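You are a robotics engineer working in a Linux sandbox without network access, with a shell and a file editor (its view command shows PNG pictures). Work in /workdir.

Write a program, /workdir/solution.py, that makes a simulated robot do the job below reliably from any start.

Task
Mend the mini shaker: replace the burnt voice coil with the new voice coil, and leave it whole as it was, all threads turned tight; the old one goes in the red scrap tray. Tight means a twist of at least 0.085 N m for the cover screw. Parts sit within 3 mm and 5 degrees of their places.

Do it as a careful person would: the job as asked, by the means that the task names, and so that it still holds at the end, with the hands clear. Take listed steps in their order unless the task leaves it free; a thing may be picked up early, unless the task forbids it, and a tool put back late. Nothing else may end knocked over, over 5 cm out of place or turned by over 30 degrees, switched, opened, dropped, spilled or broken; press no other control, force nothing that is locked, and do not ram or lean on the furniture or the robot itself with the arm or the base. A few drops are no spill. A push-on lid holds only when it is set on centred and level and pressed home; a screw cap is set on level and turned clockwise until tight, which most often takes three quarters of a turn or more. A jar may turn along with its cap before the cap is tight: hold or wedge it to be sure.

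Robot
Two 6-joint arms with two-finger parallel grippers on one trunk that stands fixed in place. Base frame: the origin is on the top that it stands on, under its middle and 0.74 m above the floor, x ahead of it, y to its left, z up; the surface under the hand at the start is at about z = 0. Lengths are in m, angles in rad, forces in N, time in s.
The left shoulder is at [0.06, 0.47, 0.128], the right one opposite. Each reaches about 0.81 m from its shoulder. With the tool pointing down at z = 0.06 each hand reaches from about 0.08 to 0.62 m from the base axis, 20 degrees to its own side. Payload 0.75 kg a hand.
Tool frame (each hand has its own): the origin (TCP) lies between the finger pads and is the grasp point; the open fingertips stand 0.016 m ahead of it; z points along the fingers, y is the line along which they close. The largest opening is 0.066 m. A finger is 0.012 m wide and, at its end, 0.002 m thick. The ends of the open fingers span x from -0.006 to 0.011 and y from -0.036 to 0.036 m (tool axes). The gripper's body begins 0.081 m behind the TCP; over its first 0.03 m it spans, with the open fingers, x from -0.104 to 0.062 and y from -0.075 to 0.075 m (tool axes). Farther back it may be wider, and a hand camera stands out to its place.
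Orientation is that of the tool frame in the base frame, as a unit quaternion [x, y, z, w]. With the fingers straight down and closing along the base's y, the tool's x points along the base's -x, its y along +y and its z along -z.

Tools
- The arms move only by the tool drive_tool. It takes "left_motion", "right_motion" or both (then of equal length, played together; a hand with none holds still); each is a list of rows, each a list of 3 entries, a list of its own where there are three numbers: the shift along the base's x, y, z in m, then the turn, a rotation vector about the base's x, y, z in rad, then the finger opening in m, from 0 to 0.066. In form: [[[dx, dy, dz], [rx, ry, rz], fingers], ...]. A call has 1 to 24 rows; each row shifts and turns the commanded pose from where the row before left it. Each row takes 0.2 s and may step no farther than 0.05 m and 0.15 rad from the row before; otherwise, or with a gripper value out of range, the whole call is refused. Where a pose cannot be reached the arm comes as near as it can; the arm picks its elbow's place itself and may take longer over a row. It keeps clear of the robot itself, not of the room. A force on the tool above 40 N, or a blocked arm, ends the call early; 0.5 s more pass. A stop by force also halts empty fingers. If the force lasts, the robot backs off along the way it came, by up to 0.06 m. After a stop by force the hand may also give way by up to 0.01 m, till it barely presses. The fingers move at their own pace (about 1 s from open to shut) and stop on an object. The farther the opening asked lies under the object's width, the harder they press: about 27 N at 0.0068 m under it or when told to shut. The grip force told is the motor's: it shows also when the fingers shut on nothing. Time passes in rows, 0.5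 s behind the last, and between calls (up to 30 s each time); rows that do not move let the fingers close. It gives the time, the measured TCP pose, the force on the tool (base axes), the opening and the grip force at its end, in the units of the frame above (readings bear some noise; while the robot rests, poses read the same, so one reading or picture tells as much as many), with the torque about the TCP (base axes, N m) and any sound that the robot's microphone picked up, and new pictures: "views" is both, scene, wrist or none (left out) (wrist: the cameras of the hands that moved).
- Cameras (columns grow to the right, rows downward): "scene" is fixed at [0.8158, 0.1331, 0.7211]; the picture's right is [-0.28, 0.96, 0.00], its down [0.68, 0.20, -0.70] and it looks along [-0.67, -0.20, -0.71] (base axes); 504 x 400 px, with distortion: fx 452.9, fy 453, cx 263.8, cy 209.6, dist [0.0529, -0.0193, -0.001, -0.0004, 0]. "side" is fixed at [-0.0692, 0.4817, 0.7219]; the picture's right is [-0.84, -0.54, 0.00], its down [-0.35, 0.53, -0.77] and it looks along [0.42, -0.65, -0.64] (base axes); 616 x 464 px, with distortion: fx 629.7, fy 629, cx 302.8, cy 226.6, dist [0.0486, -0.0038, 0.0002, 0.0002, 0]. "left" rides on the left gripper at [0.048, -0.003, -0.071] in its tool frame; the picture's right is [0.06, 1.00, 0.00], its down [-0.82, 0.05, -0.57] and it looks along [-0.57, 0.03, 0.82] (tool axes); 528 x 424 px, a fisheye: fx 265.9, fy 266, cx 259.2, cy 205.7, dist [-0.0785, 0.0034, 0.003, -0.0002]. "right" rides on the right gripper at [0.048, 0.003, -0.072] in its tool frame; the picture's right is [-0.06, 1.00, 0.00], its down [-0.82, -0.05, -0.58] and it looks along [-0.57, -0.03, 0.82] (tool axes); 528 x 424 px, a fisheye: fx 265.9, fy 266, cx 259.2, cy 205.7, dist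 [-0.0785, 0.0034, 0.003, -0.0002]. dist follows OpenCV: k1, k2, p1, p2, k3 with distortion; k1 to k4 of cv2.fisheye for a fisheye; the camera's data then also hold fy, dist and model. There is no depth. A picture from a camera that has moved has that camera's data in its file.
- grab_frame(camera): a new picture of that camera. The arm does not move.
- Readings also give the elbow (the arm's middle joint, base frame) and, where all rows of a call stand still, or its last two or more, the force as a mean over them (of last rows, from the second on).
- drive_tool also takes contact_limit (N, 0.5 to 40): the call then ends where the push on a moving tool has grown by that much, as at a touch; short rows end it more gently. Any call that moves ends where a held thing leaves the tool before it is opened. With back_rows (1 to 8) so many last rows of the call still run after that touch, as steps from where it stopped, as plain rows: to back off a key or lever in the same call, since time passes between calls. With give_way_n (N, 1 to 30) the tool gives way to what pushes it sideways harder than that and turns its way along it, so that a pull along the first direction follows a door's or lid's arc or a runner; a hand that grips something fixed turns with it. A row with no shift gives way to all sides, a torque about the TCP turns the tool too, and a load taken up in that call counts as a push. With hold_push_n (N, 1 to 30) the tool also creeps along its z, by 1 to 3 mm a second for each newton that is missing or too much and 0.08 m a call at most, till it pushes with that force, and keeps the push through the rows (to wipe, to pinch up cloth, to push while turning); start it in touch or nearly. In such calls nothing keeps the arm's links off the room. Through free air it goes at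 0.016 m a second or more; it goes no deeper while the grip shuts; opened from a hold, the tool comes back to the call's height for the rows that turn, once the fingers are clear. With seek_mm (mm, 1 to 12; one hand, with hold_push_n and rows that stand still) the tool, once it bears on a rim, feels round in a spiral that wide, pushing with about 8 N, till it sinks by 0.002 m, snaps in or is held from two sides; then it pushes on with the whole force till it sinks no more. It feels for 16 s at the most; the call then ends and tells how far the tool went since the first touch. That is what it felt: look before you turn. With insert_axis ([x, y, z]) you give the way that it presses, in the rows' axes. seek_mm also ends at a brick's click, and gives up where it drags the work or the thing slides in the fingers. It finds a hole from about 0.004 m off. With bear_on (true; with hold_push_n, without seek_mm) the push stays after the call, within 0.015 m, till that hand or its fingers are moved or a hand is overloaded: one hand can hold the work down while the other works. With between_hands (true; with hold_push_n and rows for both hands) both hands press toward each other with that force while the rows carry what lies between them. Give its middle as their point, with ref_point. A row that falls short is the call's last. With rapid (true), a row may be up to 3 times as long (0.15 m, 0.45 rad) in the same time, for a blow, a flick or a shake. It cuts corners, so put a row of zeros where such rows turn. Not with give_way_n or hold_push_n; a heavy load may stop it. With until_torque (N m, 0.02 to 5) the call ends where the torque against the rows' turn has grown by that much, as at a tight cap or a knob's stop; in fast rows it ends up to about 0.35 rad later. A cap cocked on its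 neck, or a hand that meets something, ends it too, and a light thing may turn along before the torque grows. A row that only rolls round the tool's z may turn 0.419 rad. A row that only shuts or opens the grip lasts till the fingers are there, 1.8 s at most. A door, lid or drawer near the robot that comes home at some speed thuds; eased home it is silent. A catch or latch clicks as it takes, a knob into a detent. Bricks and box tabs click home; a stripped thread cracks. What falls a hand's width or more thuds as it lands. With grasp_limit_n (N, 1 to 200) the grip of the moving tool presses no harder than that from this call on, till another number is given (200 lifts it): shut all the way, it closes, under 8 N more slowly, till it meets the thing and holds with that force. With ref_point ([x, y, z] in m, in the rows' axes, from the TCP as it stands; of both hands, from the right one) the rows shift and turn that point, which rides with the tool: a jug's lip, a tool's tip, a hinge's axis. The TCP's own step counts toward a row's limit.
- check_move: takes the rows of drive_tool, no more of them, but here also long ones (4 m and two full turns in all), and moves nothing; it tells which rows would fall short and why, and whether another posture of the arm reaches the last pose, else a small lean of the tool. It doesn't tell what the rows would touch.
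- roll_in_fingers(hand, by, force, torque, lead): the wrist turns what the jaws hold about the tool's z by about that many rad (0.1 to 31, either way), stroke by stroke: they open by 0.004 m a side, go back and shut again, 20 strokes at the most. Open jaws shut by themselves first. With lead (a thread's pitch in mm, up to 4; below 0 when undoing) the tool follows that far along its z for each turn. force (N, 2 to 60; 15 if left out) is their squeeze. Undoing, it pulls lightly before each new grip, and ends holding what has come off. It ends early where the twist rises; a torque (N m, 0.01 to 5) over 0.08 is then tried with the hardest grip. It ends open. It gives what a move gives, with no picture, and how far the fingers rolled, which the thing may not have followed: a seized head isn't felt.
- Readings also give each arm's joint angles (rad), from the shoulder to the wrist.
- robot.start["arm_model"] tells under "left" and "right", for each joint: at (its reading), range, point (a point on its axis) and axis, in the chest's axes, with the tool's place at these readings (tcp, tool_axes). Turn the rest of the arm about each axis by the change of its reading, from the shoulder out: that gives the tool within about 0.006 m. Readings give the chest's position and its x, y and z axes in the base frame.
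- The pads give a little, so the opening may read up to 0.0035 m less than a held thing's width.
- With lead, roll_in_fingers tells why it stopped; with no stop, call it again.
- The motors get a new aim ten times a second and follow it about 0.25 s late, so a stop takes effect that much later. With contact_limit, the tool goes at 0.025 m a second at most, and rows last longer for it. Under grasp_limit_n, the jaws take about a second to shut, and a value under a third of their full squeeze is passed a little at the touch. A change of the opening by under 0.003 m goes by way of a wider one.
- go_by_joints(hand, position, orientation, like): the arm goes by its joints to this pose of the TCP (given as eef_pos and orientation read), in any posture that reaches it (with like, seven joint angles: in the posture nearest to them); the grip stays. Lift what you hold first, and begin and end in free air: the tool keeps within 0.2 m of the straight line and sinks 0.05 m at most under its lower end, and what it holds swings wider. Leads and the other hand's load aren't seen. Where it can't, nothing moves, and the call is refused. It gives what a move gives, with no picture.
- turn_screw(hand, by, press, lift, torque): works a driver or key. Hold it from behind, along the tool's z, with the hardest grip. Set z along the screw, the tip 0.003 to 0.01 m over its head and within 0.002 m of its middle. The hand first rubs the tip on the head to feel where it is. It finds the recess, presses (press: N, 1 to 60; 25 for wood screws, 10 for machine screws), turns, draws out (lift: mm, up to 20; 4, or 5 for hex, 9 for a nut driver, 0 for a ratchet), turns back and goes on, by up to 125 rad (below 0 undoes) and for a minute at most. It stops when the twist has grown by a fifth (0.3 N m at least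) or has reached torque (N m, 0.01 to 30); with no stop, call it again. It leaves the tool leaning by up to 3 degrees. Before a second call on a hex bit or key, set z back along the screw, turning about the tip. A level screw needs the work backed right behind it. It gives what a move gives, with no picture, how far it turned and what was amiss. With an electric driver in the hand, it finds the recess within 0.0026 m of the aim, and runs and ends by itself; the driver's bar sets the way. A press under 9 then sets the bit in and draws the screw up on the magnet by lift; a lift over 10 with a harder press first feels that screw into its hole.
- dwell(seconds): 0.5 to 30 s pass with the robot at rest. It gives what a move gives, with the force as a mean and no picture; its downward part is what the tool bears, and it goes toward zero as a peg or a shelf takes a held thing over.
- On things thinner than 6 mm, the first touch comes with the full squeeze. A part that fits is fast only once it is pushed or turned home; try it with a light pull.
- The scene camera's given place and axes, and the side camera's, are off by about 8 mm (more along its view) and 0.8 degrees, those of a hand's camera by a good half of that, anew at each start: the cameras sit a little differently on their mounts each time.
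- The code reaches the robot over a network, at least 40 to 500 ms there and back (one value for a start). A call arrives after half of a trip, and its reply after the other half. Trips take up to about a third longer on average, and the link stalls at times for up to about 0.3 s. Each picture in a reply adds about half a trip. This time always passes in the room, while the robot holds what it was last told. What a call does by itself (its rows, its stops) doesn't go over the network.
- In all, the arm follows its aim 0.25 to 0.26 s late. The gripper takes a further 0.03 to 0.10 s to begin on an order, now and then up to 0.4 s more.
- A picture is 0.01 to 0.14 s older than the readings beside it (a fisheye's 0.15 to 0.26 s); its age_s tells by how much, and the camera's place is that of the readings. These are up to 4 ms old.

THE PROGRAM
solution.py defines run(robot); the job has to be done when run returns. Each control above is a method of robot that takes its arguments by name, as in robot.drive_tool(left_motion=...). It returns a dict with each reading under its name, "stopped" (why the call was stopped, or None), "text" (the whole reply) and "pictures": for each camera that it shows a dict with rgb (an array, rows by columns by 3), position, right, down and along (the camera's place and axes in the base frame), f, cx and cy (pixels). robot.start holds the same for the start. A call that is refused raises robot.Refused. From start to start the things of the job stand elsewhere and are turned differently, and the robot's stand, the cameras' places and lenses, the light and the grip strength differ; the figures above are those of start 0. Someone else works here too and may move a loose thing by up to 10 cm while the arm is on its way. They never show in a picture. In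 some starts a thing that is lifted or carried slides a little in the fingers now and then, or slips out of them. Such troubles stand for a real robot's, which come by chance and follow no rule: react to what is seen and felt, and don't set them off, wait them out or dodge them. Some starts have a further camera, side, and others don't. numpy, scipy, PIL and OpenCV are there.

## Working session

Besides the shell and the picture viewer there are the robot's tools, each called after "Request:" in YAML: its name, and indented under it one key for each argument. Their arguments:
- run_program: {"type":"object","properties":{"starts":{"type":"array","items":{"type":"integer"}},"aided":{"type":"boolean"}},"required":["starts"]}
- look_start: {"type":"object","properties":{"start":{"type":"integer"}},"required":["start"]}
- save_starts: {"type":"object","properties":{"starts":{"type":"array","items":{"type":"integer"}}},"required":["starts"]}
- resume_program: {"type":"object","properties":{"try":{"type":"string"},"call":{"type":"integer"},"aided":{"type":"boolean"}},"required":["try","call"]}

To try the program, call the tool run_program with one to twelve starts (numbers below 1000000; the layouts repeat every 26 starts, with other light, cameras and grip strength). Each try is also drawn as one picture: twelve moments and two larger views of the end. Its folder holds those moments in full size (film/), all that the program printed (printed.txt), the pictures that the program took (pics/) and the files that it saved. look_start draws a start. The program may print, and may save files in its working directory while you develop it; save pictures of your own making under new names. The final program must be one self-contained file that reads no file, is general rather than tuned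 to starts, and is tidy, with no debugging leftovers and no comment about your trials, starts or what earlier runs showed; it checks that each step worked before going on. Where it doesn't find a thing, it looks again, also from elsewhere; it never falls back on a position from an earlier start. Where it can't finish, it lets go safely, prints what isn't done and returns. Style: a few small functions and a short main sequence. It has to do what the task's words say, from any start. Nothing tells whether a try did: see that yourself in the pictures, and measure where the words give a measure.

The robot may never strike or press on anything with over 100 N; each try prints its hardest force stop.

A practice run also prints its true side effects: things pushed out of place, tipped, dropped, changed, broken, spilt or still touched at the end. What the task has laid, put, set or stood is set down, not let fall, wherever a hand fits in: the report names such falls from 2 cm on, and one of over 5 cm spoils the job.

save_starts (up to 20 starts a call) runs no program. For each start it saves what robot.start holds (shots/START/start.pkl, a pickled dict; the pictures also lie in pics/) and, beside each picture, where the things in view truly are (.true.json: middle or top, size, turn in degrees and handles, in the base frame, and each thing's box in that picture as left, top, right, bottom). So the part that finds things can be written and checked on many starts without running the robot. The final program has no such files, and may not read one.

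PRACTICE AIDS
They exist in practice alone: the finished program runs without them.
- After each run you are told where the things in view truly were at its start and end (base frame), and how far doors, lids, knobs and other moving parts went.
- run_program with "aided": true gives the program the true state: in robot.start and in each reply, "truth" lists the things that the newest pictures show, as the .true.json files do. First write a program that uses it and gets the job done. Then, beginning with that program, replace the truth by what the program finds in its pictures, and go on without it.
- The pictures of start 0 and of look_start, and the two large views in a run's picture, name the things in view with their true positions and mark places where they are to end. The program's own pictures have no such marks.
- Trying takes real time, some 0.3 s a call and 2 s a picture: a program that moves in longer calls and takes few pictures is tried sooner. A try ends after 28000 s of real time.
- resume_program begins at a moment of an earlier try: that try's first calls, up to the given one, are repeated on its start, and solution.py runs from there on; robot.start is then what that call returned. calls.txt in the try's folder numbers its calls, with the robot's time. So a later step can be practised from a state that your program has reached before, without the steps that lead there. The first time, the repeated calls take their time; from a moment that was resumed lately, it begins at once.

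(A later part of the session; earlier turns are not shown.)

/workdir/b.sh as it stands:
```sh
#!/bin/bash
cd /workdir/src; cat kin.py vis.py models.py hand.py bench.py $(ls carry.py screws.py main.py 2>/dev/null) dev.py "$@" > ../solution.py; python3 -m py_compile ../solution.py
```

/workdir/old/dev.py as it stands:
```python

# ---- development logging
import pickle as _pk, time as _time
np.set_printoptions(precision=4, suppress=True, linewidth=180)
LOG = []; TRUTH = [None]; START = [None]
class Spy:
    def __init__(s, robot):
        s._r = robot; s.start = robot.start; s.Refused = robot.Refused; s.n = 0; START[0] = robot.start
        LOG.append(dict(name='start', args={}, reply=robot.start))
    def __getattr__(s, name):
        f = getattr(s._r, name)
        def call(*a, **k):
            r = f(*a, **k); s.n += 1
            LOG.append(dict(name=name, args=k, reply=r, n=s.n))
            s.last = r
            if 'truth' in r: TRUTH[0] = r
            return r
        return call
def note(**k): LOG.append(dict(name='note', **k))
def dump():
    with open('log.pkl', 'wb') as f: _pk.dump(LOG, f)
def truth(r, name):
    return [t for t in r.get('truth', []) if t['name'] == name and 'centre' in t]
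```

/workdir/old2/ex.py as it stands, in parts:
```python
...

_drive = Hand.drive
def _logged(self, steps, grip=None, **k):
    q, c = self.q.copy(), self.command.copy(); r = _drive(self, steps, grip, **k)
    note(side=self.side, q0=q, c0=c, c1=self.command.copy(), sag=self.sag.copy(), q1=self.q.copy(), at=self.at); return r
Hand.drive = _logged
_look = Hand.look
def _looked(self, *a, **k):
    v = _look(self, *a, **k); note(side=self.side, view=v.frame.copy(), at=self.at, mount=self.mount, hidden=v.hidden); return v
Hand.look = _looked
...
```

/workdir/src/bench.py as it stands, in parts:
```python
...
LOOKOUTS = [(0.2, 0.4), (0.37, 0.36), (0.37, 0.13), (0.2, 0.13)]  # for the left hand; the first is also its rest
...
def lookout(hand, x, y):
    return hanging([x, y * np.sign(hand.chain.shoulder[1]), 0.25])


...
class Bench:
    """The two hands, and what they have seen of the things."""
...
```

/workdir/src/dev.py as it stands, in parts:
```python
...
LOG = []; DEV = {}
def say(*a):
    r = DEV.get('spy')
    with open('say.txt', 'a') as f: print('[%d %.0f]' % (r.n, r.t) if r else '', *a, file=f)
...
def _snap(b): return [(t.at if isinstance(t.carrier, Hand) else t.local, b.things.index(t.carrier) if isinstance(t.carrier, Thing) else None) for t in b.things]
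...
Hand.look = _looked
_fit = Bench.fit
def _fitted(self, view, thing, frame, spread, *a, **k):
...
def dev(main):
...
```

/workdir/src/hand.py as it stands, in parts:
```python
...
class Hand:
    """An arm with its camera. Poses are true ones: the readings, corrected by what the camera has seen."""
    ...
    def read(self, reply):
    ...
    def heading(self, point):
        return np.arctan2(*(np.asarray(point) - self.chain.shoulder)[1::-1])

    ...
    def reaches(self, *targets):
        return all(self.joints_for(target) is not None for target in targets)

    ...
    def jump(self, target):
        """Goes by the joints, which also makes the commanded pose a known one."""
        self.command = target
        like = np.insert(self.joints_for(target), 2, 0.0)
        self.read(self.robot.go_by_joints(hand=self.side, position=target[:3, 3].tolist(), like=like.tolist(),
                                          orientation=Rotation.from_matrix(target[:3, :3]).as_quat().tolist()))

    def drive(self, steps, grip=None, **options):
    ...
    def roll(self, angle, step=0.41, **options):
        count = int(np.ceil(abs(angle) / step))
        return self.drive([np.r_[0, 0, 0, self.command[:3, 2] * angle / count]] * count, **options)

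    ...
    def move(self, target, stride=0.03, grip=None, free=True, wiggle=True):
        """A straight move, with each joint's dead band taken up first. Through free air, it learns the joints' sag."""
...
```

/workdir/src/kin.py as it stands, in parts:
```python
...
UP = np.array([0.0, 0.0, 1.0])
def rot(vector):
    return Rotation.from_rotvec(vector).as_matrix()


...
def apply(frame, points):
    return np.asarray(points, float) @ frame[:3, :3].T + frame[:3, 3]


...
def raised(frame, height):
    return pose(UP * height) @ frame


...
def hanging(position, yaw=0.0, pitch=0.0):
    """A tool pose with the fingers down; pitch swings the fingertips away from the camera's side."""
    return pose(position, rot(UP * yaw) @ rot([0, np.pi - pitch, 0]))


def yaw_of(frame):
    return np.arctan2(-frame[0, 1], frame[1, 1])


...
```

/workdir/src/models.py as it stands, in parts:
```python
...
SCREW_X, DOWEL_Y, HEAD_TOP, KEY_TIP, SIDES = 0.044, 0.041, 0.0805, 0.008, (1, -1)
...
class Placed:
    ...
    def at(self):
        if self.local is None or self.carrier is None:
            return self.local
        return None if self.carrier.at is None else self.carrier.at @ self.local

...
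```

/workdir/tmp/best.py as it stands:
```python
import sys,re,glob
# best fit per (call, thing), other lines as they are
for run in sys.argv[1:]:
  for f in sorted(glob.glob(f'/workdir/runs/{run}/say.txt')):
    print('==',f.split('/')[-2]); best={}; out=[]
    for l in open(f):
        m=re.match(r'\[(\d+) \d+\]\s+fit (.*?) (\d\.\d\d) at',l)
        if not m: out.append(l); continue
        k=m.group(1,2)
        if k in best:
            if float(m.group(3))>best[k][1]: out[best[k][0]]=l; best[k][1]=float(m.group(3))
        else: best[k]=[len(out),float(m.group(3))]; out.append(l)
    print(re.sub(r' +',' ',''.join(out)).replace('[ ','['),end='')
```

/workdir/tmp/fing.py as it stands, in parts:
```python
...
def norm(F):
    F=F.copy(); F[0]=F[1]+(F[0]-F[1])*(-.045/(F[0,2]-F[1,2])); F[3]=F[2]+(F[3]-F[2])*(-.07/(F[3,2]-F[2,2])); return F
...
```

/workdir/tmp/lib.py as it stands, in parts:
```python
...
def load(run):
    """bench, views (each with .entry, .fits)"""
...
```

Request:
run_program:
  starts: [2,3,11,21]

```text
start 2: the program ran to its end; ended at 588 s after 284 calls; force stops 0; side effects: none; picture: runs/026_start2/film.png
truly, at the start (base frame, m): mini shaker body middle [0.306, -0.099, 0.038], turned -134.0 degrees; new voice coil middle [0.218, -0.283, 0.012], turned 170.0 degrees; flexure ring middle [0.306, -0.099, 0.072], turned -134.0 degrees; shaker cover middle [0.306, -0.099, 0.079], turned -134.0 degrees; cover screw middle [0.337, -0.067, 0.07], turned -134.0 degrees; cover screw middle [0.276, -0.131, 0.07], turned -134.0 degrees; burnt voice coil middle [0.306, -0.099, 0.074], turned -134.0 degrees; red scrap tray top [0.342, 0.258, 0.004], turned -86.0 degrees; red scrap tray middle [0.342, 0.258, 0.015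], turned -86.0 degrees; t-handle hex key middle [0.379, -0.379, 0.059], turned 4.0 degrees; spares board middle [0.357, -0.34, 0.02], turned -86.0 degrees; shaker leaflet middle [0.58, -0.046, 0.133], turned -88.0 degrees; blue shop towel middle [0.35, 0.438, 0.016], its own corners [[0.361, 0.476, 0.001], [0.429, 0.432, 0.019], [0.403, 0.453, 0.019], [0.229, 0.484, 0.001]], 29% lying open; red shop towel middle [0.62, 0.306, 0.023], its own corners [[0.692, 0.294, 0.011], [0.677, 0.224, 0.001], [0.648, 0.249, 0.02], [0.576, 0.405, 0.001]], 21% lying open
truly, at the end (base frame, m): mini shaker body middle [0.306, -0.099, 0.038], turned -134.0 degrees; new voice coil middle [0.218, -0.283, 0.012], turned 170.0 degrees; shaker cover middle [0.306, -0.099, 0.079], turned -134.0 degrees; cover screw middle [0.337, -0.067, 0.076], turned 36.0 degrees; cover screw middle [0.276, -0.131, 0.076], turned 87.0 degrees; burnt voice coil middle [0.306, -0.099, 0.074], turned -134.0 degrees; red scrap tray top [0.342, 0.258, 0.004], turned -86.0 degrees; blue shop towel middle [0.35, 0.438, 0.016], its own corners [[0.361, 0.476, 0.001], [0.429, 0.432, 0.019], [0.403, 0.453, 0.019], [0.229, 0.484, 0.001]], 29% lying open; red scrap tray middle [0.342, 0.258, 0.015], turned -86.0 degrees; t-handle hex key middle [0.379, -0.379, 0.059], turned 4.0 degrees; spares board middle [0.357, -0.34, 0.02], turned -86.0 degrees; shaker leaflet middle [0.58, -0.046, 0.133], turned -88.0 degrees

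start 3: the program ran to its end; ended at 33 s after 19 calls; force stops 0; side effects: none; picture: runs/026_start3/film.png
truly, at the start (base frame, m): mini shaker body middle [0.316, -0.108, 0.038], turned -53.0 degrees; new voice coil middle [0.318, -0.187, 0.016], turned 8.0 degrees; flexure ring middle [0.316, -0.108, 0.072], turned -53.0 degrees; shaker cover middle [0.316, -0.108, 0.079], turned -53.0 degrees; cover screw middle [0.289, -0.073, 0.07], turned -53.0 degrees; cover screw middle [0.343, -0.143, 0.07], turned -53.0 degrees; burnt voice coil middle [0.316, -0.108, 0.074], turned -53.0 degrees; red scrap tray top [0.242, 0.074, 0.004], turned -173.0 degrees; red scrap tray middle [0.242, 0.074, 0.015], turned -173.0 degrees; shaker leaflet middle [0.571, -0.011, 0.133], turned -90.0 degrees; t-handle hex key middle [0.318, -0.366, 0.059], turned 5.0 degrees; spares board middle [0.295, -0.328, 0.02], turned -85.0 degrees; red shop towel middle [0.57, 0.356, 0.023], its own corners [[0.642, 0.344, 0.011], [0.627, 0.274, 0.001], [0.598, 0.299, 0.02], [0.526, 0.455, 0.001]], 21% lying open; orange t-shirt middle [0.571, -0.377, 0.03], its own corners (two of the hem, then the upper outer ends) [[0.539, -0.388, 0.009], [0.564, -0.395, 0.001], [0.629, -0.463, 0.001], [0.544, -0.277, 0.002]], the middle of its top edge [0.614, -0.36, 0.002], 22% lying open; red plug middle [0.169, -0.522, 0.007], turned 90.0 degrees
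truly, at the end (base frame, m): mini shaker body middle [0.316, -0.108, 0.038], turned -53.0 degrees; new voice coil middle [0.318, -0.187, 0.016], turned 8.0 degrees; shaker cover middle [0.316, -0.108, 0.079], turned -53.0 degrees; cover screw middle [0.289, -0.073, 0.07], turned -53.0 degrees; burnt voice coil middle [0.316, -0.108, 0.074], turned -53.0 degrees; red scrap tray top [0.242, 0.074, 0.004], turned -173.0 degrees; t-handle hex key middle [0.318, -0.366, 0.059], turned 5.0 degrees; red scrap tray middle [0.242, 0.074, 0.015], turned -173.0 degrees; red plug middle [0.169, -0.522, 0.007], turned 90.0 degrees; spares board middle [0.295, -0.328, 0.02], turned -85.0 degrees; yellow plug middle [0.169, -0.546, 0.007], turned 90.0 degrees; green plug middle [0.169, -0.57, 0.007], turned 90.0 degrees; blue plug middle [0.169, -0.59, 0.007], turned -90.0 degrees; white plug middle [0.169, -0.618, 0.007], turned 90.0 degrees; red lead middle [0.412, -0.521, 0.003]; yellow lead middle [0.412, -0.544, 0.003]
Traceback (most recent call last):
  File "solution.py", line 1102, in run
    try: main(Spy(robot))
         ~~~~^^^^^^^^^^^^
  File "solution.py", line 1113, in run
    b = Bench(robot); b.wake(); b.survey(); keep('surveyed')
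                      ~~~~~~^^
  File "solution.py", line 914, in wake
    raise Trouble("the shaker can't be found")
<run_path>.Trouble: the shaker can't be found

start 11: the program ran to its end; ended at 510 s after 287 calls; force stops 0; side effects: none; picture: runs/026_start11/film.png
truly, at the start (base frame, m): mini shaker body middle [0.318, 0.073, 0.038], turned -94.0 degrees; new voice coil middle [0.385, -0.199, 0.039], turned 164.0 degrees; shaker cover middle [0.318, 0.073, 0.079], turned -94.0 degrees; cover screw middle [0.321, 0.117, 0.07], turned -94.0 degrees; cover screw middle [0.316, 0.029, 0.07], turned -94.0 degrees; burnt voice coil middle [0.318, 0.073, 0.074], turned -94.0 degrees; red scrap tray top [0.3, 0.374, 0.004], turned -97.0 degrees; red lead middle [0.412, -0.47, 0.003]; yellow lead middle [0.412, -0.494, 0.003]; green lead middle [0.412, -0.518, 0.003]; blue lead middle [0.412, -0.542, 0.003]; white lead middle [0.412, -0.566, 0.003]; red shop towel middle [0.57, 0.406, 0.023], its own corners [[0.642, 0.394, 0.011], [0.627, 0.324, 0.001], [0.598, 0.349, 0.02], [0.526, 0.506, 0.001]], 21% lying open; t-handle hex key middle [0.305, -0.265, 0.059], turned -38.0 degrees; red scrap tray middle [0.3, 0.374, 0.015], turned -97.0 degrees; orange t-shirt middle [0.571, -0.327, 0.03], its own corners (two of the hem, then the upper outer ends) [[0.539, -0.338, 0.009], [0.565, -0.345, 0.001], [0.629, -0.413, 0.001], [0.544, -0.227, 0.002]], the middle of its top edge [0.615, -0.31, 0.002], 22% lying open
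truly, at the end (base frame, m): mini shaker body middle [0.317, 0.073, 0.038], turned -94.0 degrees; new voice coil middle [0.385, -0.199, 0.039], turned 164.0 degrees; shaker cover middle [0.317, 0.074, 0.079], turned -94.0 degrees; cover screw middle [0.32, 0.117, 0.076], turned 147.0 degrees; cover screw middle [0.315, 0.029, 0.076], turned -103.0 degrees; burnt voice coil middle [0.318, 0.074, 0.074], turned -93.0 degrees; red scrap tray top [0.3, 0.374, 0.004], turned -97.0 degrees; t-handle hex key middle [0.305, -0.265, 0.059], turned -38.0 degrees; red scrap tray middle [0.3, 0.374, 0.015], turned -97.0 degrees; spares board middle [0.314, -0.221, 0.02], turned -128.0 degrees; blue shop towel middle [0.3, 0.538, 0.016], its own corners [[0.311, 0.576, 0.001], [0.379, 0.533, 0.019], [0.353, 0.554, 0.019], [0.178, 0.584, 0.001]], 29% lying open; shaker leaflet middle [0.548, 0.002, 0.133], turned -91.0 degrees; red plug middle [0.169, -0.472, 0.007], turned 90.0 degrees; red shop towel middle [0.57, 0.406, 0.023], its own corners [[0.642, 0.394, 0.011], [0.627, 0.324, 0.001], [0.598, 0.349, 0.02], [0.526, 0.506, 0.001]], 21% lying open; yellow plug middle [0.169, -0.496, 0.007], turned 90.0 degrees

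start 21: the program ran to its end; ended at 288 s after 160 calls; force stops 0; side effects: ms screw0 is still touched; picture: runs/026_start21/film.png
truly, at the start (base frame, m): mini shaker body middle [0.41, -0.047, 0.038], turned -62.0 degrees; new voice coil middle [0.291, -0.385, 0.039], turned 82.0 degrees; shaker cover middle [0.41, -0.047, 0.079], turned -62.0 degrees; cover screw middle [0.389, -0.008, 0.07], turned -62.0 degrees; cover screw middle [0.43, -0.086, 0.07], turned -62.0 degrees; burnt voice coil middle [0.41, -0.047, 0.074], turned -62.0 degrees; red scrap tray top [0.341, 0.181, 0.004], turned -102.0 degrees; red scrap tray middle [0.341, 0.181, 0.015], turned -102.0 degrees; t-handle hex key middle [0.35, -0.443, 0.059], turned -7.0 degrees; spares board middle [0.335, -0.401, 0.02], turned -97.0 degrees; shaker leaflet middle [0.626, -0.038, 0.133], turned -92.0 degrees; blue shop towel middle [0.35, 0.438, 0.016], its own corners [[0.361, 0.476, 0.001], [0.429, 0.432, 0.019], [0.403, 0.453, 0.019], [0.229, 0.484, 0.001]], 29% lying open; red shop towel middle [0.62, 0.306, 0.023], its own corners [[0.692, 0.294, 0.011], [0.677, 0.224, 0.001], [0.648, 0.249, 0.02], [0.576, 0.405, 0.001]], 21% lying open
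truly, at the end (base frame, m): mini shaker body middle [0.399, -0.045, 0.038], turned -54.0 degrees; new voice coil middle [0.291, -0.385, 0.039], turned 82.0 degrees; flexure ring middle [0.399, -0.045, 0.072], turned -54.0 degrees; shaker cover middle [0.399, -0.045, 0.079], turned -54.0 degrees; cover screw middle [0.373, -0.009, 0.076], turned 142.0 degrees; cover screw middle [0.425, -0.081, 0.07], turned -54.0 degrees; burnt voice coil middle [0.399, -0.045, 0.074], turned -54.0 degrees; red scrap tray top [0.341, 0.181, 0.004], turned -102.0 degrees; red scrap tray middle [0.341, 0.181, 0.015], turned -102.0 degrees; shaker leaflet middle [0.626, -0.038, 0.133], turned -92.0 degrees; blue shop towel middle [0.35, 0.438, 0.016], its own corners [[0.361, 0.476, 0.001], [0.429, 0.432, 0.019], [0.403, 0.453, 0.019], [0.229, 0.484, 0.001]], 29% lying open; red shop towel middle [0.62, 0.306, 0.023], its own corners [[0.692, 0.294, 0.011], [0.677, 0.224, 0.001], [0.648, 0.249, 0.02], [0.576, 0.405, 0.001]], 21% lying open; spares board middle [0.335, -0.401, 0.02], turned -97.0 degrees; t-handle hex key middle [0.35, -0.443, 0.059], turned -7.0 degrees
Traceback (most recent call last):
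  File "solution.py", line 1102, in run
    try: main(Spy(robot))
         ~~~~^^^^^^^^^^^^
  File "solution.py", line 1114, in run
    for s in b.screws: undo(b, s)
                       ~~~~^^^^^^
  File "solution.py", line 1030, in undo
    height = turner.send(-STROKE)
  File "solution.py", line 1015, in strokes
    raise Trouble("a cover screw isn't where it should be")
<run_path>.Trouble: a cover screw isn't where it should be
```

```bash
cd /workdir; grep -v "  fit" runs/026_start21/say.txt | cut -c1-150 | head -40; python3 tmp/best.py 026_start21 | tail -12 | cut -c1-170; python3 tmp/best.py 026_start3 | cut -c1-170 | head -12
```

```text
[49 101] KEPT surveyed 49
[56 114] screw True rise -0.02 miss [ 1.7 -1.4 11.9]
[69 135] screw True rise 0.67 miss [ 4.6 -2.8  2.5]
[77 149] screw True rise 1.40 miss [-0.1  0.9 -1.4]
[84 161] screw True rise 2.19 miss [-1.4  0.8 -1.9]
[97 182] screw True rise 3.06 miss [-0.6 -0.9 -2.7]
[110 203] screw True rise 4.07 miss [-0.7 -0.2 -4.9]
[116 214] screw True rise 2.33 miss [0.1 1.3 4.4]
[129 236] screw True rise 4.85 miss [-0.6  0.9 -0.4]
[142 257] screw True rise 5.66 miss [-0.3  0.1 -2.8]
[153 275] screw True rise 5.79 miss [0.3 0.5 0.7]
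[160 288] screw False rise 5.79 miss [12.4 -2.8 -2.5]
[160 288] Traceback (most recent call last):
  File "solution.py", line 1102, in run
    try: main(Spy(robot))
         ~~~~^^^^^^^^^^^^
  File "solution.py", line 1114, in run
    for s in b.screws: undo(b, s)
                       ~~~~^^^^^^
  File "solution.py", line 1030, in undo
    height = turner.send(-STROKE)
  File "solution.py", line 1015, in strokes
    raise Trouble("a cover screw isn't where it should be")
<run_path>.Trouble: a cover screw isn't where it should be

[160 288] END cpu 14
 try: main(Spy(robot))
 ~~~~^^^^^^^^^^^^
 File "solution.py", line 1114, in run
 for s in b.screws: undo(b, s)
 ~~~~^^^^^^
 File "solution.py", line 1030, in undo
 height = turner.send(-STROKE)
 File "solution.py", line 1015, in strokes
 raise Trouble("a cover screw isn't where it should be")
<run_path>.Trouble: a cover screw isn't where it should be

[160 288] END cpu 14
== 026_start3
[6 8] fit shaker 0.24 at [324.1 -120.6 34. ] yaw 129 tilt 9.7 moved [-8.7 30.7 -4. 9.3 -3. -5.8]
[8 12] fit shaker 0.13 at [342.9 -133.9 31.1] yaw 94 tilt 4.0 moved [4. 4. -6.9 3.7 -1.6 4.4]
[13 22] fit shaker 0.10 at [274.4 473.6 43.7] yaw 44 tilt 1.0 moved [11.7 -0.7 5.7 -0.5 0.9 -1.4]
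[15 26] fit shaker 0.17 at [315.9 468.3 60.1] yaw 83 tilt 2.5 moved [6.2 -5.8 22.1 -0.5 2.5 8.2]
[17 29] fit shaker 0.68 at [322.5 -111.7 37.6] yaw 129 tilt 2.4 moved [1.6 -24.3 -0.4 2.1 1.2 -21.2]
[19 33] fit shaker 0.23 at [299.3 -136.4 24.1] yaw 41 tilt 2.4 moved [18.8 -9.1 -13.9 1.9 -1.5 -4.1]
[19 33] Traceback (most recent call last):
 File "solution.py", line 1102, in run
 try: main(Spy(robot))
 ~~~~^^^^^^^^^^^^
 File "solution.py", line 1113, in run
```

View /workdir/runs/026_start21/film.png

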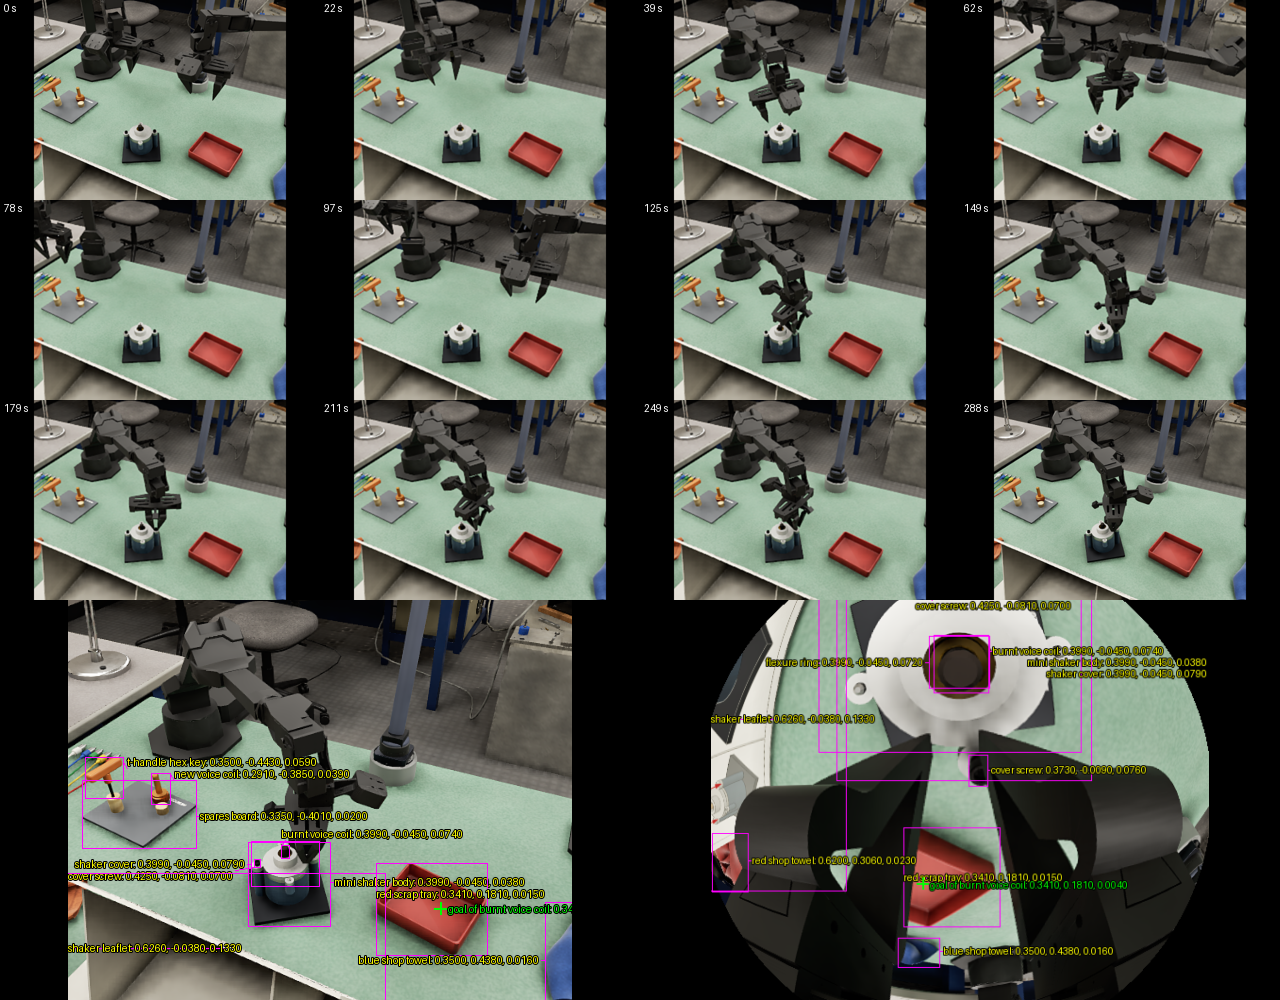

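```bash
cd /workdir && python3 - <<'E'
p='src/dev.py'; s=open(p).read()
s=s.replace("_fit = Bench.fit",'''_drive = Hand.drive
def _driven(self, steps, grip=None, **k):
    import sys; f = sys._getframe(1); who = []
    while f and len(who) < 4: who.append(f.f_code.co_name); f = f.f_back
    r = _drive(self, steps, grip, **k)
    LOG[-1].update(side=self.side, at=self.at, slack=self.slack, sag=self.sag.copy(), q=self.q.copy(), who=[w for w in who if w != 'send'], things=_snap(DEV['bench']), N=DEV['spy'].n + DEV.get('base', 0)); return r
Hand.drive = _driven
_fit = Bench.fit''')
open(p,'w').write(s)
E
cat > tmp/calls0.py <<'E'
exec(open('/workdir/tmp/lib.py').read())
run='/workdir/runs/'+sys.argv[1]; L=pickle.load(open(run+'/log.pkl','rb')); st=pickle.load(open(run+'/state_surveyed.pkl','rb'))
class R: start=st['start']
b=Bench(R); h=b.right; h.__dict__.update({k:v for k,v in st['objs'][0].items()})
sh=st['objs'][2]['local']; c=apply(sh,[-SCREW_X,0,0]) ; c2=apply(sh,[SCREW_X,0,0])
for e in L:
    if e['name']=='drive_tool' and int(sys.argv[2])<=e['n']<=int(sys.argv[3]):
        h.read(e['reply']); a=h.at; m=np.array([r[0]+r[1] for r in e['args']['right_motion']])
        cc=min((c,c2),key=lambda x:np.linalg.norm(x-a[:3,3]))
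        print(e['n'],len(m),'cmd',(m[:,:3].sum(0)*1e3).round(1),'at',((a[:3,3]-cc)*1e3).round(1),'yaw %.0f'%np.degrees(yaw_of(a)),'tilt %.1f'%np.degrees(np.arccos(-a[2,2])),'w %.1f'%(h.width*1e3),'q3 %.3f'%h.q[2],h.force, e['reply']['stopped'] or '')
E
python3 tmp/calls0.py 026_start21 53 100 | cut -c1-140;  python3 tmp/calls0.py 026_start21 150 160 | cut -c1-140
```

```text
53 3 cmd [-19.9  36.1  -0.2] at [ -2.2  -1.  139.4] yaw 55 tilt 1.4 w 18.2 q3 0.510 [-0.5 -0.8  1.8] 
54 4 cmd [  2.6  -0.8 -29.6] at [  1.1  -0.7 112. ] yaw 54 tilt 0.3 w 18.2 q3 0.543 [-3.2 -5.3  0.1] 
55 3 cmd [0. 0. 0.] at [  1.1  -1.7 105.2] yaw 117 tilt 0.8 w 18.2 q3 0.564 [ 8.3 11.3  3.1] 
57 10 cmd [0. 0. 0.] at [  0.8  -1.5 110.2] yaw -100 tilt 0.6 w 18.2 q3 0.548 [-11.2 -15.   -3.6] 
58 5 cmd [-1.5  1.9 -5.4] at [ 1.3 -0.9 92.6] yaw -100 tilt 0.2 w 18.2 q3 0.649 [-0.9 -1.8 -3.9] 
59 3 cmd [-0.7  0.7 -4.8] at [-0.  -0.3 92.2] yaw -100 tilt 0.3 w 18.2 q3 0.654 [-5.1 -7.8 -3.9] 
60 3 cmd [-0.8 -0.9 -0.5] at [-0.8 -0.2 94.4] yaw -100 tilt 0.5 w 18.2 q3 0.646 [6.3 9.7 3.3] 
61 3 cmd [1.2 0.8 2.3] at [ 0.1 -0.5 94.9] yaw -100 tilt 0.2 w 18.2 q3 0.646 [ -6.5 -10.   -4.3] 
62 4 cmd [-1.3 -0.2  3.6] at [-0.6 -0.3 93.3] yaw -100 tilt 0.2 w 18.2 q3 0.651 [ 1.3  2.5 -3.4] 
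63 3 cmd [ 1.   0.2 -4.7] at [-0.1  0.1 90.4] yaw -100 tilt 0.1 w 18.6 q3 0.661 [11.5 16.6  3.8] 
64 4 cmd [-1.7 -2.8  4.7] at [-2.3 -2.5 91. ] yaw -100 tilt 0.6 w 18.2 q3 0.682 [ 5.5  7.2 -3. ] 
65 1 cmd [0. 0. 0.] at [-1.4 -3.3 91.5] yaw -100 tilt 0.6 w 8.4 q3 0.682 [-2.9 -4.4 -4.2] 
66 14 cmd [0. 0. 0.] at [-10.3  -0.4  93. ] yaw -150 tilt 1.3 w 8.4 q3 0.679 [-12.3 -16.1  -7.6] 
67 1 cmd [0. 0. 0.] at [-3.5 -1.4 95.5] yaw -150 tilt 0.4 w 18.2 q3 0.670 [-0.9 -1.4 -2.5] 
68 4 cmd [0. 0. 0.] at [-3.2 -1.6 95.8] yaw 118 tilt 0.4 w 18.2 q3 0.668 [4.3 6.  0.1] 
70 10 cmd [0. 0. 0.] at [-3.  -1.7 97.7] yaw -100 tilt 0.3 w 18.2 q3 0.665 [ 8.2 11.8  2.3] 
71 4 cmd [-5.7  3.9  2.2] at [-6.6  0.5 93.6] yaw -100 tilt 0.4 w 18.2 q3 0.681 [14.  21.5  2.1] 
72 3 cmd [ 0.3  0.8 -4.7] at [-6.9  0.8 93.5] yaw -100 tilt 0.3 w 18.2 q3 0.682 [-3.9 -5.7 -4.4] 
73 1 cmd [0. 0. 0.] at [-7.5  1.7 92.4] yaw -100 tilt 0.1 w 8.7 q3 0.689 [ 4.7  7.2 -0.7] 
74 14 cmd [0. 0. 0.] at [-7.5  1.2 93.1] yaw -151 tilt 0.3 w 8.7 q3 0.688 [ 2.3  2.7 -0.2] 
75 1 cmd [0. 0. 0.] at [-7.6  1.5 95.8] yaw -150 tilt 0.1 w 17.9 q3 0.679 [-3.1 -6.  -3.5] 
76 4 cmd [0. 0. 0.] at [-8.1  2.  92.4] yaw 118 tilt 0.4 w 17.9 q3 0.691 [12.2 16.3  2.1] 
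78 10 cmd [0. 0. 0.] at [-7.1  0.6 93.5] yaw -100 tilt 0.1 w 17.9 q3 0.696 [-5.1 -6.1 -3.6] 
79 3 cmd [-1.6  0.3 -0. ] at [-7.8  1.2 93.8] yaw -100 tilt 0.3 w 17.9 q3 0.696 [ 7.5 10.6  0.9] 
80 1 cmd [0. 0. 0.] at [-7.7  1.4 94.2] yaw -100 tilt 0.3 w 8.0 q3 0.695 [-0.1  0.1  0.2] 
81 14 cmd [0. 0. 0.] at [-7.7  1.  95.4] yaw -151 tilt 0.4 w 8.0 q3 0.698 [10.7 13.2  3.7] 
82 1 cmd [0. 0. 0.] at [-8.4  1.6 91.3] yaw -151 tilt 0.5 w 17.9 q3 0.707 [ 9.8 12.6  2.2] 
83 4 cmd [0. 0. 0.] at [-9.3  1.8 92.6] yaw 118 tilt 0.8 w 17.9 q3 0.703 [ 8.4 10.5  1.8] 
85 10 cmd [0. 0. 0.] at [-8.1  2.  98. ] yaw -100 tilt 0.6 w 17.9 q3 0.694 [0.8 1.4 0.6] 
86 4 cmd [-1.1 -1.4 -7.3] at [-9.3  0.4 93.7] yaw -100 tilt 0.2 w 17.9 q3 0.709 [ -8.6 -13.2  -2.8] 
87 3 cmd [2.  1.5 8.4] at [-7.4  1.8 94. ] yaw -100 tilt 0.5 w 17.9 q3 0.707 [ 7.6 11.7  1.5] 
88 3 cmd [-0.3 -0.9  0.2] at [-8.   0.9 93. ] yaw -100 tilt 0.3 w 17.9 q3 0.712 [-0.7 -0.3 -4.2] 
89 4 cmd [ 0.7 -0.7 -4.2] at [-8.4  0.4 95.3] yaw -100 tilt 0.3 w 17.9 q3 0.703 [ -7.9 -10.5  -3.3] 
90 3 cmd [-0.3 -0.2  4.7] at [-8.7 -0.1 95.5] yaw -100 tilt 0.4 w 17.9 q3 0.703 [ 2.6  3.7 -0.9] 
91 3 cmd [0.9 0.7 0.2] at [-7.   1.8 97.4] yaw -100 tilt 0.7 w 17.9 q3 0.697 [ 8.2 12.   1.6] 
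92 4 cmd [-0.3 -1.8 -9.3] at [-8.1  0.3 96. ] yaw -100 tilt 0.3 w 17.9 q3 0.703 [ -6.1 -10.1  -0.8] 
93 1 cmd [0. 0. 0.] at [-8.   0.1 95. ] yaw -100 tilt 0.1 w 8.0 q3 0.708 [ 6.8 10.8  7.3] 
94 14 cmd [0. 0. 0.] at [-8.4  0.5 95.9] yaw -151 tilt 0.4 w 8.0 q3 0.702 [-8.  -9.9 -0.1] 
95 1 cmd [0. 0. 0.] at [-9.   0.5 92.2] yaw -151 tilt 0.4 w 17.9 q3 0.710 [ 8.  13.   2.5] 
96 4 cmd [0. 0. 0.] at [-8.8  0.1 92.7] yaw 118 tilt 0.3 w 17.9 q3 0.709 [5.4 7.8 3.3] 
98 10 cmd [0. 0. 0.] at [-7.9 -0.7 94.9] yaw -100 tilt 0.3 w 17.9 q3 0.701 [0.9 1.5 2.5] 
99 3 cmd [0.9 1.9 7.2] at [-7.8  1.7 97. ] yaw -100 tilt 0.5 w 17.9 q3 0.695 [-2.3 -3.6 -1.7] 
100 4 cmd [-0.4 -0.4 -8.3] at [-7.7  1.7 92.4] yaw -100 tilt 0.3 w 17.9 q3 0.702 [4.  7.5 3.7] 
150 14 cmd [0. 0. 0.] at [-9.9  0.6 98.7] yaw -151 tilt 0.4 w 8.4 q3 0.717 [-4.9 -8.   0.3] 
151 1 cmd [0. 0. 0.] at [-10.    0.5  96.6] yaw -151 tilt 0.4 w 18.6 q3 0.724 [ 8.6 12.3  1.7] 
152 4 cmd [0. 0. 0.] at [-10.1   0.9  98.9] yaw 118 tilt 0.6 w 18.6 q3 0.717 [ 0.1 -0.1  1.9] 
154 10 cmd [0. 0. 0.] at [-9.3  0.4 98. ] yaw -100 tilt 0.4 w 18.6 q3 0.720 [ -8.1 -11.8  -3.6] 
155 3 cmd [-0.4 -0.4  0.2] at [-10.1   0.6  97.9] yaw -100 tilt 0.4 w 18.6 q3 0.719 [5.6 8.6 3.1] 
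156 1 cmd [0. 0. 0.] at [-10.2   0.2  95.7] yaw -100 tilt 0.3 w 8.7 q3 0.731 [-3.4 -4.7 -0.3] 
157 14 cmd [0. 0. 0.] at [-10.4   2.5  97.1] yaw -151 tilt 0.8 w 0.0 q3 0.723 [-4.  -5.2 -1.6] 
158 1 cmd [0. 0. 0.] at [-10.6   2.5  99.1] yaw -150 tilt 0.8 w 17.9 q3 0.716 [ -8.9 -13.6  -4.3] 
159 4 cmd [0. 0. 0.] at [-4.8 -4.5 95.4] yaw 117 tilt 0.2 w 18.6 q3 0.726 [7.  5.9 4.6] 
```

```bash
cd /workdir && cat > src/t3.py <<'E'
@dev
def run(robot):
    b = Bench(robot); h = b.right
    for x in b.hands: x.jump(lookout(x, *LOOKOUTS[0]))
    def rec(tag, f, n):
        Z = []; Q = []
        for k in range(n): f(); Z.append(h.at[2,3]*1e3); Q.append(h.q.copy())
        say(tag, (np.array(Z) - Z[0]).round(1), 'q span', (np.ptp(Q, axis=0)*1e3).round(1))
    for d, z in ((.40,.14),(.46,.14),(.50,.14),(.53,.14),(.555,.14),(.57,.10)):
        p = h.chain.shoulder*[1,1,0] + rot(UP*(.5 if z<.12 else .9)) @ [d,0,0] + UP*z
        T = hanging(p, h.heading(p)); h.move(raised(T,.01) if h.reaches(raised(T,.01)) else T); h.move(T)
        say('d', d, 'q', h.q)
        rec(' zero rows', lambda: h.drive([np.zeros(6)]), 8)
        rec(' dwell', lambda: h.read(robot.dwell(seconds=.5)), 8)
        rec(' zero rows', lambda: h.drive([np.zeros(6)]), 4)
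        rec(' roll', lambda: (h.roll(2.), h.roll(-2.)), 3)
        rec(' dwell', lambda: h.read(robot.dwell(seconds=.5)), 6)
E
./b.sh t3.py
```

```text
(no output)
```

Request:
run_program:
  starts: [21]

```text
start 21: the program ran to its end; ended at 255 s after 206 calls; force stops 0; side effects: none; picture: runs/027_start21/film.png
truly, at the start (base frame, m): mini shaker body middle [0.41, -0.047, 0.038], turned -62.0 degrees; new voice coil middle [0.291, -0.385, 0.039], turned 82.0 degrees; shaker cover middle [0.41, -0.047, 0.079], turned -62.0 degrees; cover screw middle [0.389, -0.008, 0.07], turned -62.0 degrees; cover screw middle [0.43, -0.086, 0.07], turned -62.0 degrees; burnt voice coil middle [0.41, -0.047, 0.074], turned -62.0 degrees; red scrap tray top [0.341, 0.181, 0.004], turned -102.0 degrees; red scrap tray middle [0.341, 0.181, 0.015], turned -102.0 degrees; t-handle hex key middle [0.35, -0.443, 0.059], turned -7.0 degrees; spares board middle [0.335, -0.401, 0.02], turned -97.0 degrees; shaker leaflet middle [0.626, -0.038, 0.133], turned -92.0 degrees; blue shop towel middle [0.35, 0.438, 0.016], its own corners [[0.361, 0.476, 0.001], [0.429, 0.432, 0.019], [0.403, 0.453, 0.019], [0.229, 0.484, 0.001]], 29% lying open; red shop towel middle [0.62, 0.306, 0.023], its own corners [[0.692, 0.294, 0.011], [0.677, 0.224, 0.001], [0.648, 0.249, 0.02], [0.576, 0.405, 0.001]], 21% lying open
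truly, at the end (base frame, m): mini shaker body middle [0.41, -0.047, 0.038], turned -62.0 degrees; new voice coil middle [0.291, -0.385, 0.039], turned 82.0 degrees; shaker cover middle [0.41, -0.047, 0.079], turned -62.0 degrees; cover screw middle [0.389, -0.008, 0.07], turned -62.0 degrees; cover screw middle [0.43, -0.086, 0.07], turned -62.0 degrees; burnt voice coil middle [0.41, -0.047, 0.074], turned -62.0 degrees; red scrap tray top [0.341, 0.181, 0.004], turned -102.0 degrees; shaker leaflet middle [0.647, -0.047, 0.133], turned -87.0 degrees; orange t-shirt middle [0.621, -0.427, 0.03], its own corners (two of the hem, then the upper outer ends) [[0.589, -0.438, 0.009], [0.614, -0.445, 0.001], [0.679, -0.513, 0.001], [0.594, -0.327, 0.002]], the middle of its top edge [0.664, -0.41, 0.002], 22% lying open; blue shop towel middle [0.35, 0.438, 0.016], its own corners [[0.361, 0.476, 0.001], [0.429, 0.432, 0.019], [0.403, 0.453, 0.019], [0.229, 0.484, 0.001]], 29% lying open; spares board middle [0.335, -0.401, 0.02], turned -97.0 degrees; t-handle hex key middle [0.35, -0.443, 0.059], turned -7.0 degrees; red scrap tray middle [0.341, 0.181, 0.015], turned -102.0 degrees; red lead middle [0.462, -0.571, 0.003]; yellow lead middle [0.462, -0.595, 0.003]; green lead middle [0.462, -0.618, 0.003]
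```

```bash
cd /workdir && cut -c1-140 runs/027_start21/say.txt
```

```text
[4 9] d 0.4 q [ 0.9   0.16  1.65 -0.    1.32 -0.  ]
[12 16]  zero rows [0.  0.1 0.1 0.4 0.4 0.5 0.5 0.3] q span [0.2 1.6 0.5 0.1 0.3 0. ]
[20 26]  dwell [0.  0.2 0.3 0.3 0.4 0.7 0.7 1.1] q span [0.2 2.8 0.4 0.1 0.3 0. ]
[24 29]  zero rows [0.  0.1 0.1 0.1] q span [0.  0.3 0.1 0.  0.  0. ]
[30 40]  roll [0.  0.3 0.5] q span [0.2 1.5 0.3 2.1 1.8 3. ]
[36 47]  dwell [0.  0.1 0.1 0.4 0.4 0.4] q span [0.5 1.5 0.7 1.1 0.2 0. ]
[38 50] d 0.46 q [ 0.9   0.37  1.36 -0.    1.42  0.  ]
[46 58]  zero rows [ 0.  -0.1 -0.5 -0.5 -0.6 -0.7 -0.8 -0.9] q span [0.9 1.6 0.6 0.5 0.5 0. ]
[54 67]  dwell [ 0.  -0.3 -0.3 -0.4 -0.7 -0.8 -1.4 -1.5] q span [0.4 1.3 3.5 0.2 4.1 5. ]
[58 71]  zero rows [ 0.  -0.1 -0.1 -0.3] q span [0.1 0.4 1.4 0.  0.4 0. ]
[64 81]  roll [ 0.  -0.2 -0.2] q span [0.2 0.4 0.4 0.1 0.2 4. ]
[70 88]  dwell [ 0.  -0.2 -0.1 -0.2 -0.3 -0.4] q span [0.1 0.3 1.6 0.1 1.6 0. ]
[72 92] d 0.5 q [ 0.9   0.52  1.12  0.    1.51 -0.  ]
[80 99]  zero rows [ 0.  -0.2 -0.5 -0.6 -0.7 -0.7 -0.8 -1. ] q span [0.1 1.1 1.6 0.  0.5 0. ]
[88 108]  dwell [ 0.  -0.1 -0.2 -0.3 -0.5 -0.5 -0.7 -0.8] q span [0.9 0.6 1.7 1.8 0.5 0. ]
[92 112]  zero rows [ 0.  -0.  -0.1 -0.1] q span [0.1 0.1 0.1 0.  0.1 0. ]
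[98 122]  roll [ 0.  -0.7 -0.8] q span [0.1 0.5 1.9 2.  2.6 4. ]
[104 130]  dwell [ 0.  -0.1 -0.1 -0.2 -0.2 -0.2] q span [0.1 0.2 0.2 0.  0.1 0. ]
[106 133] d 0.53 q [ 0.9   0.66  0.89 -0.    1.61 -0.  ]
[114 140]  zero rows [0.  0.1 0.2 0.3 0.5 0.7 0.6 0.8] q span [0.7 2.1 1.4 1.8 0.3 0. ]
[122 150]  dwell [0.  0.1 0.2 0.4 0.8 0.9 1.1 1.1] q span [1.1 2.3 0.4 0.4 0.8 0. ]
[126 154]  zero rows [0.  0.2 0.3 0.3] q span [0.2 0.6 0.2 0.1 0.1 0. ]
[132 164]  roll [ 0.  -0.5  0.1] q span [0.4 1.4 3.5 1.2 5.  3. ]
[138 171]  dwell [0.  0.3 0.4 0.5 0.7 1.1] q span [0.2 0.7 2.9 0.1 0.4 0. ]
[140 174] d 0.555 q [ 0.9   0.82  0.61 -0.    1.73  0.01]
[148 181]  zero rows [0.  1.  2.5 2.9 3.2 3.4 3.6 4. ] q span [0.3 2.3 9.1 1.  7.8 5. ]
[156 191]  dwell [0.  0.3 0.8 1.  1.1 1.3 1.4 1.5] q span [0.3 1.9 1.9 0.1 0.5 0. ]
[160 195]  zero rows [0.  0.4 0.6 0.7] q span [0.  1.  1.5 0.  0.3 0. ]
[166 205]  roll [0.  0.6 7.1] q span [ 0.4  2.8 19.5  0.2 12.8  5. ]
[172 212]  dwell [ 0.  -0.1 -0.1 -0.3 -0.3 -0.3] q span [0.  0.6 1.9 0.  1.8 0. ]
[174 217] d 0.57 q [ 0.5   0.9   0.55  0.    1.7  -0.  ]
[182 224]  zero rows [ 0.  -0.  -0.  -0.  -0.  -0.  -0.   0.1] q span [0.4 0.1 0.1 0.1 0.1 0. ]
[190 234]  dwell [ 0.  0. -0. -0. -0. -0. -0. -0.] q span [0.5 0.  0.  1.9 0.1 2. ]
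[194 238]  zero rows [0. 0. 0. 0.] q span [0. 0. 0. 0. 0. 0.]
[200 248]  roll [0.  6.6 0.2] q span [ 0.7  2.4 22.7  0.2 17.9  6. ]
[206 255]  dwell [0.  0.4 0.5 0.5 0.7 0.7] q span [0.4 2.1 1.8 0.2 0.3 0. ]
[206 255] END cpu 1
```

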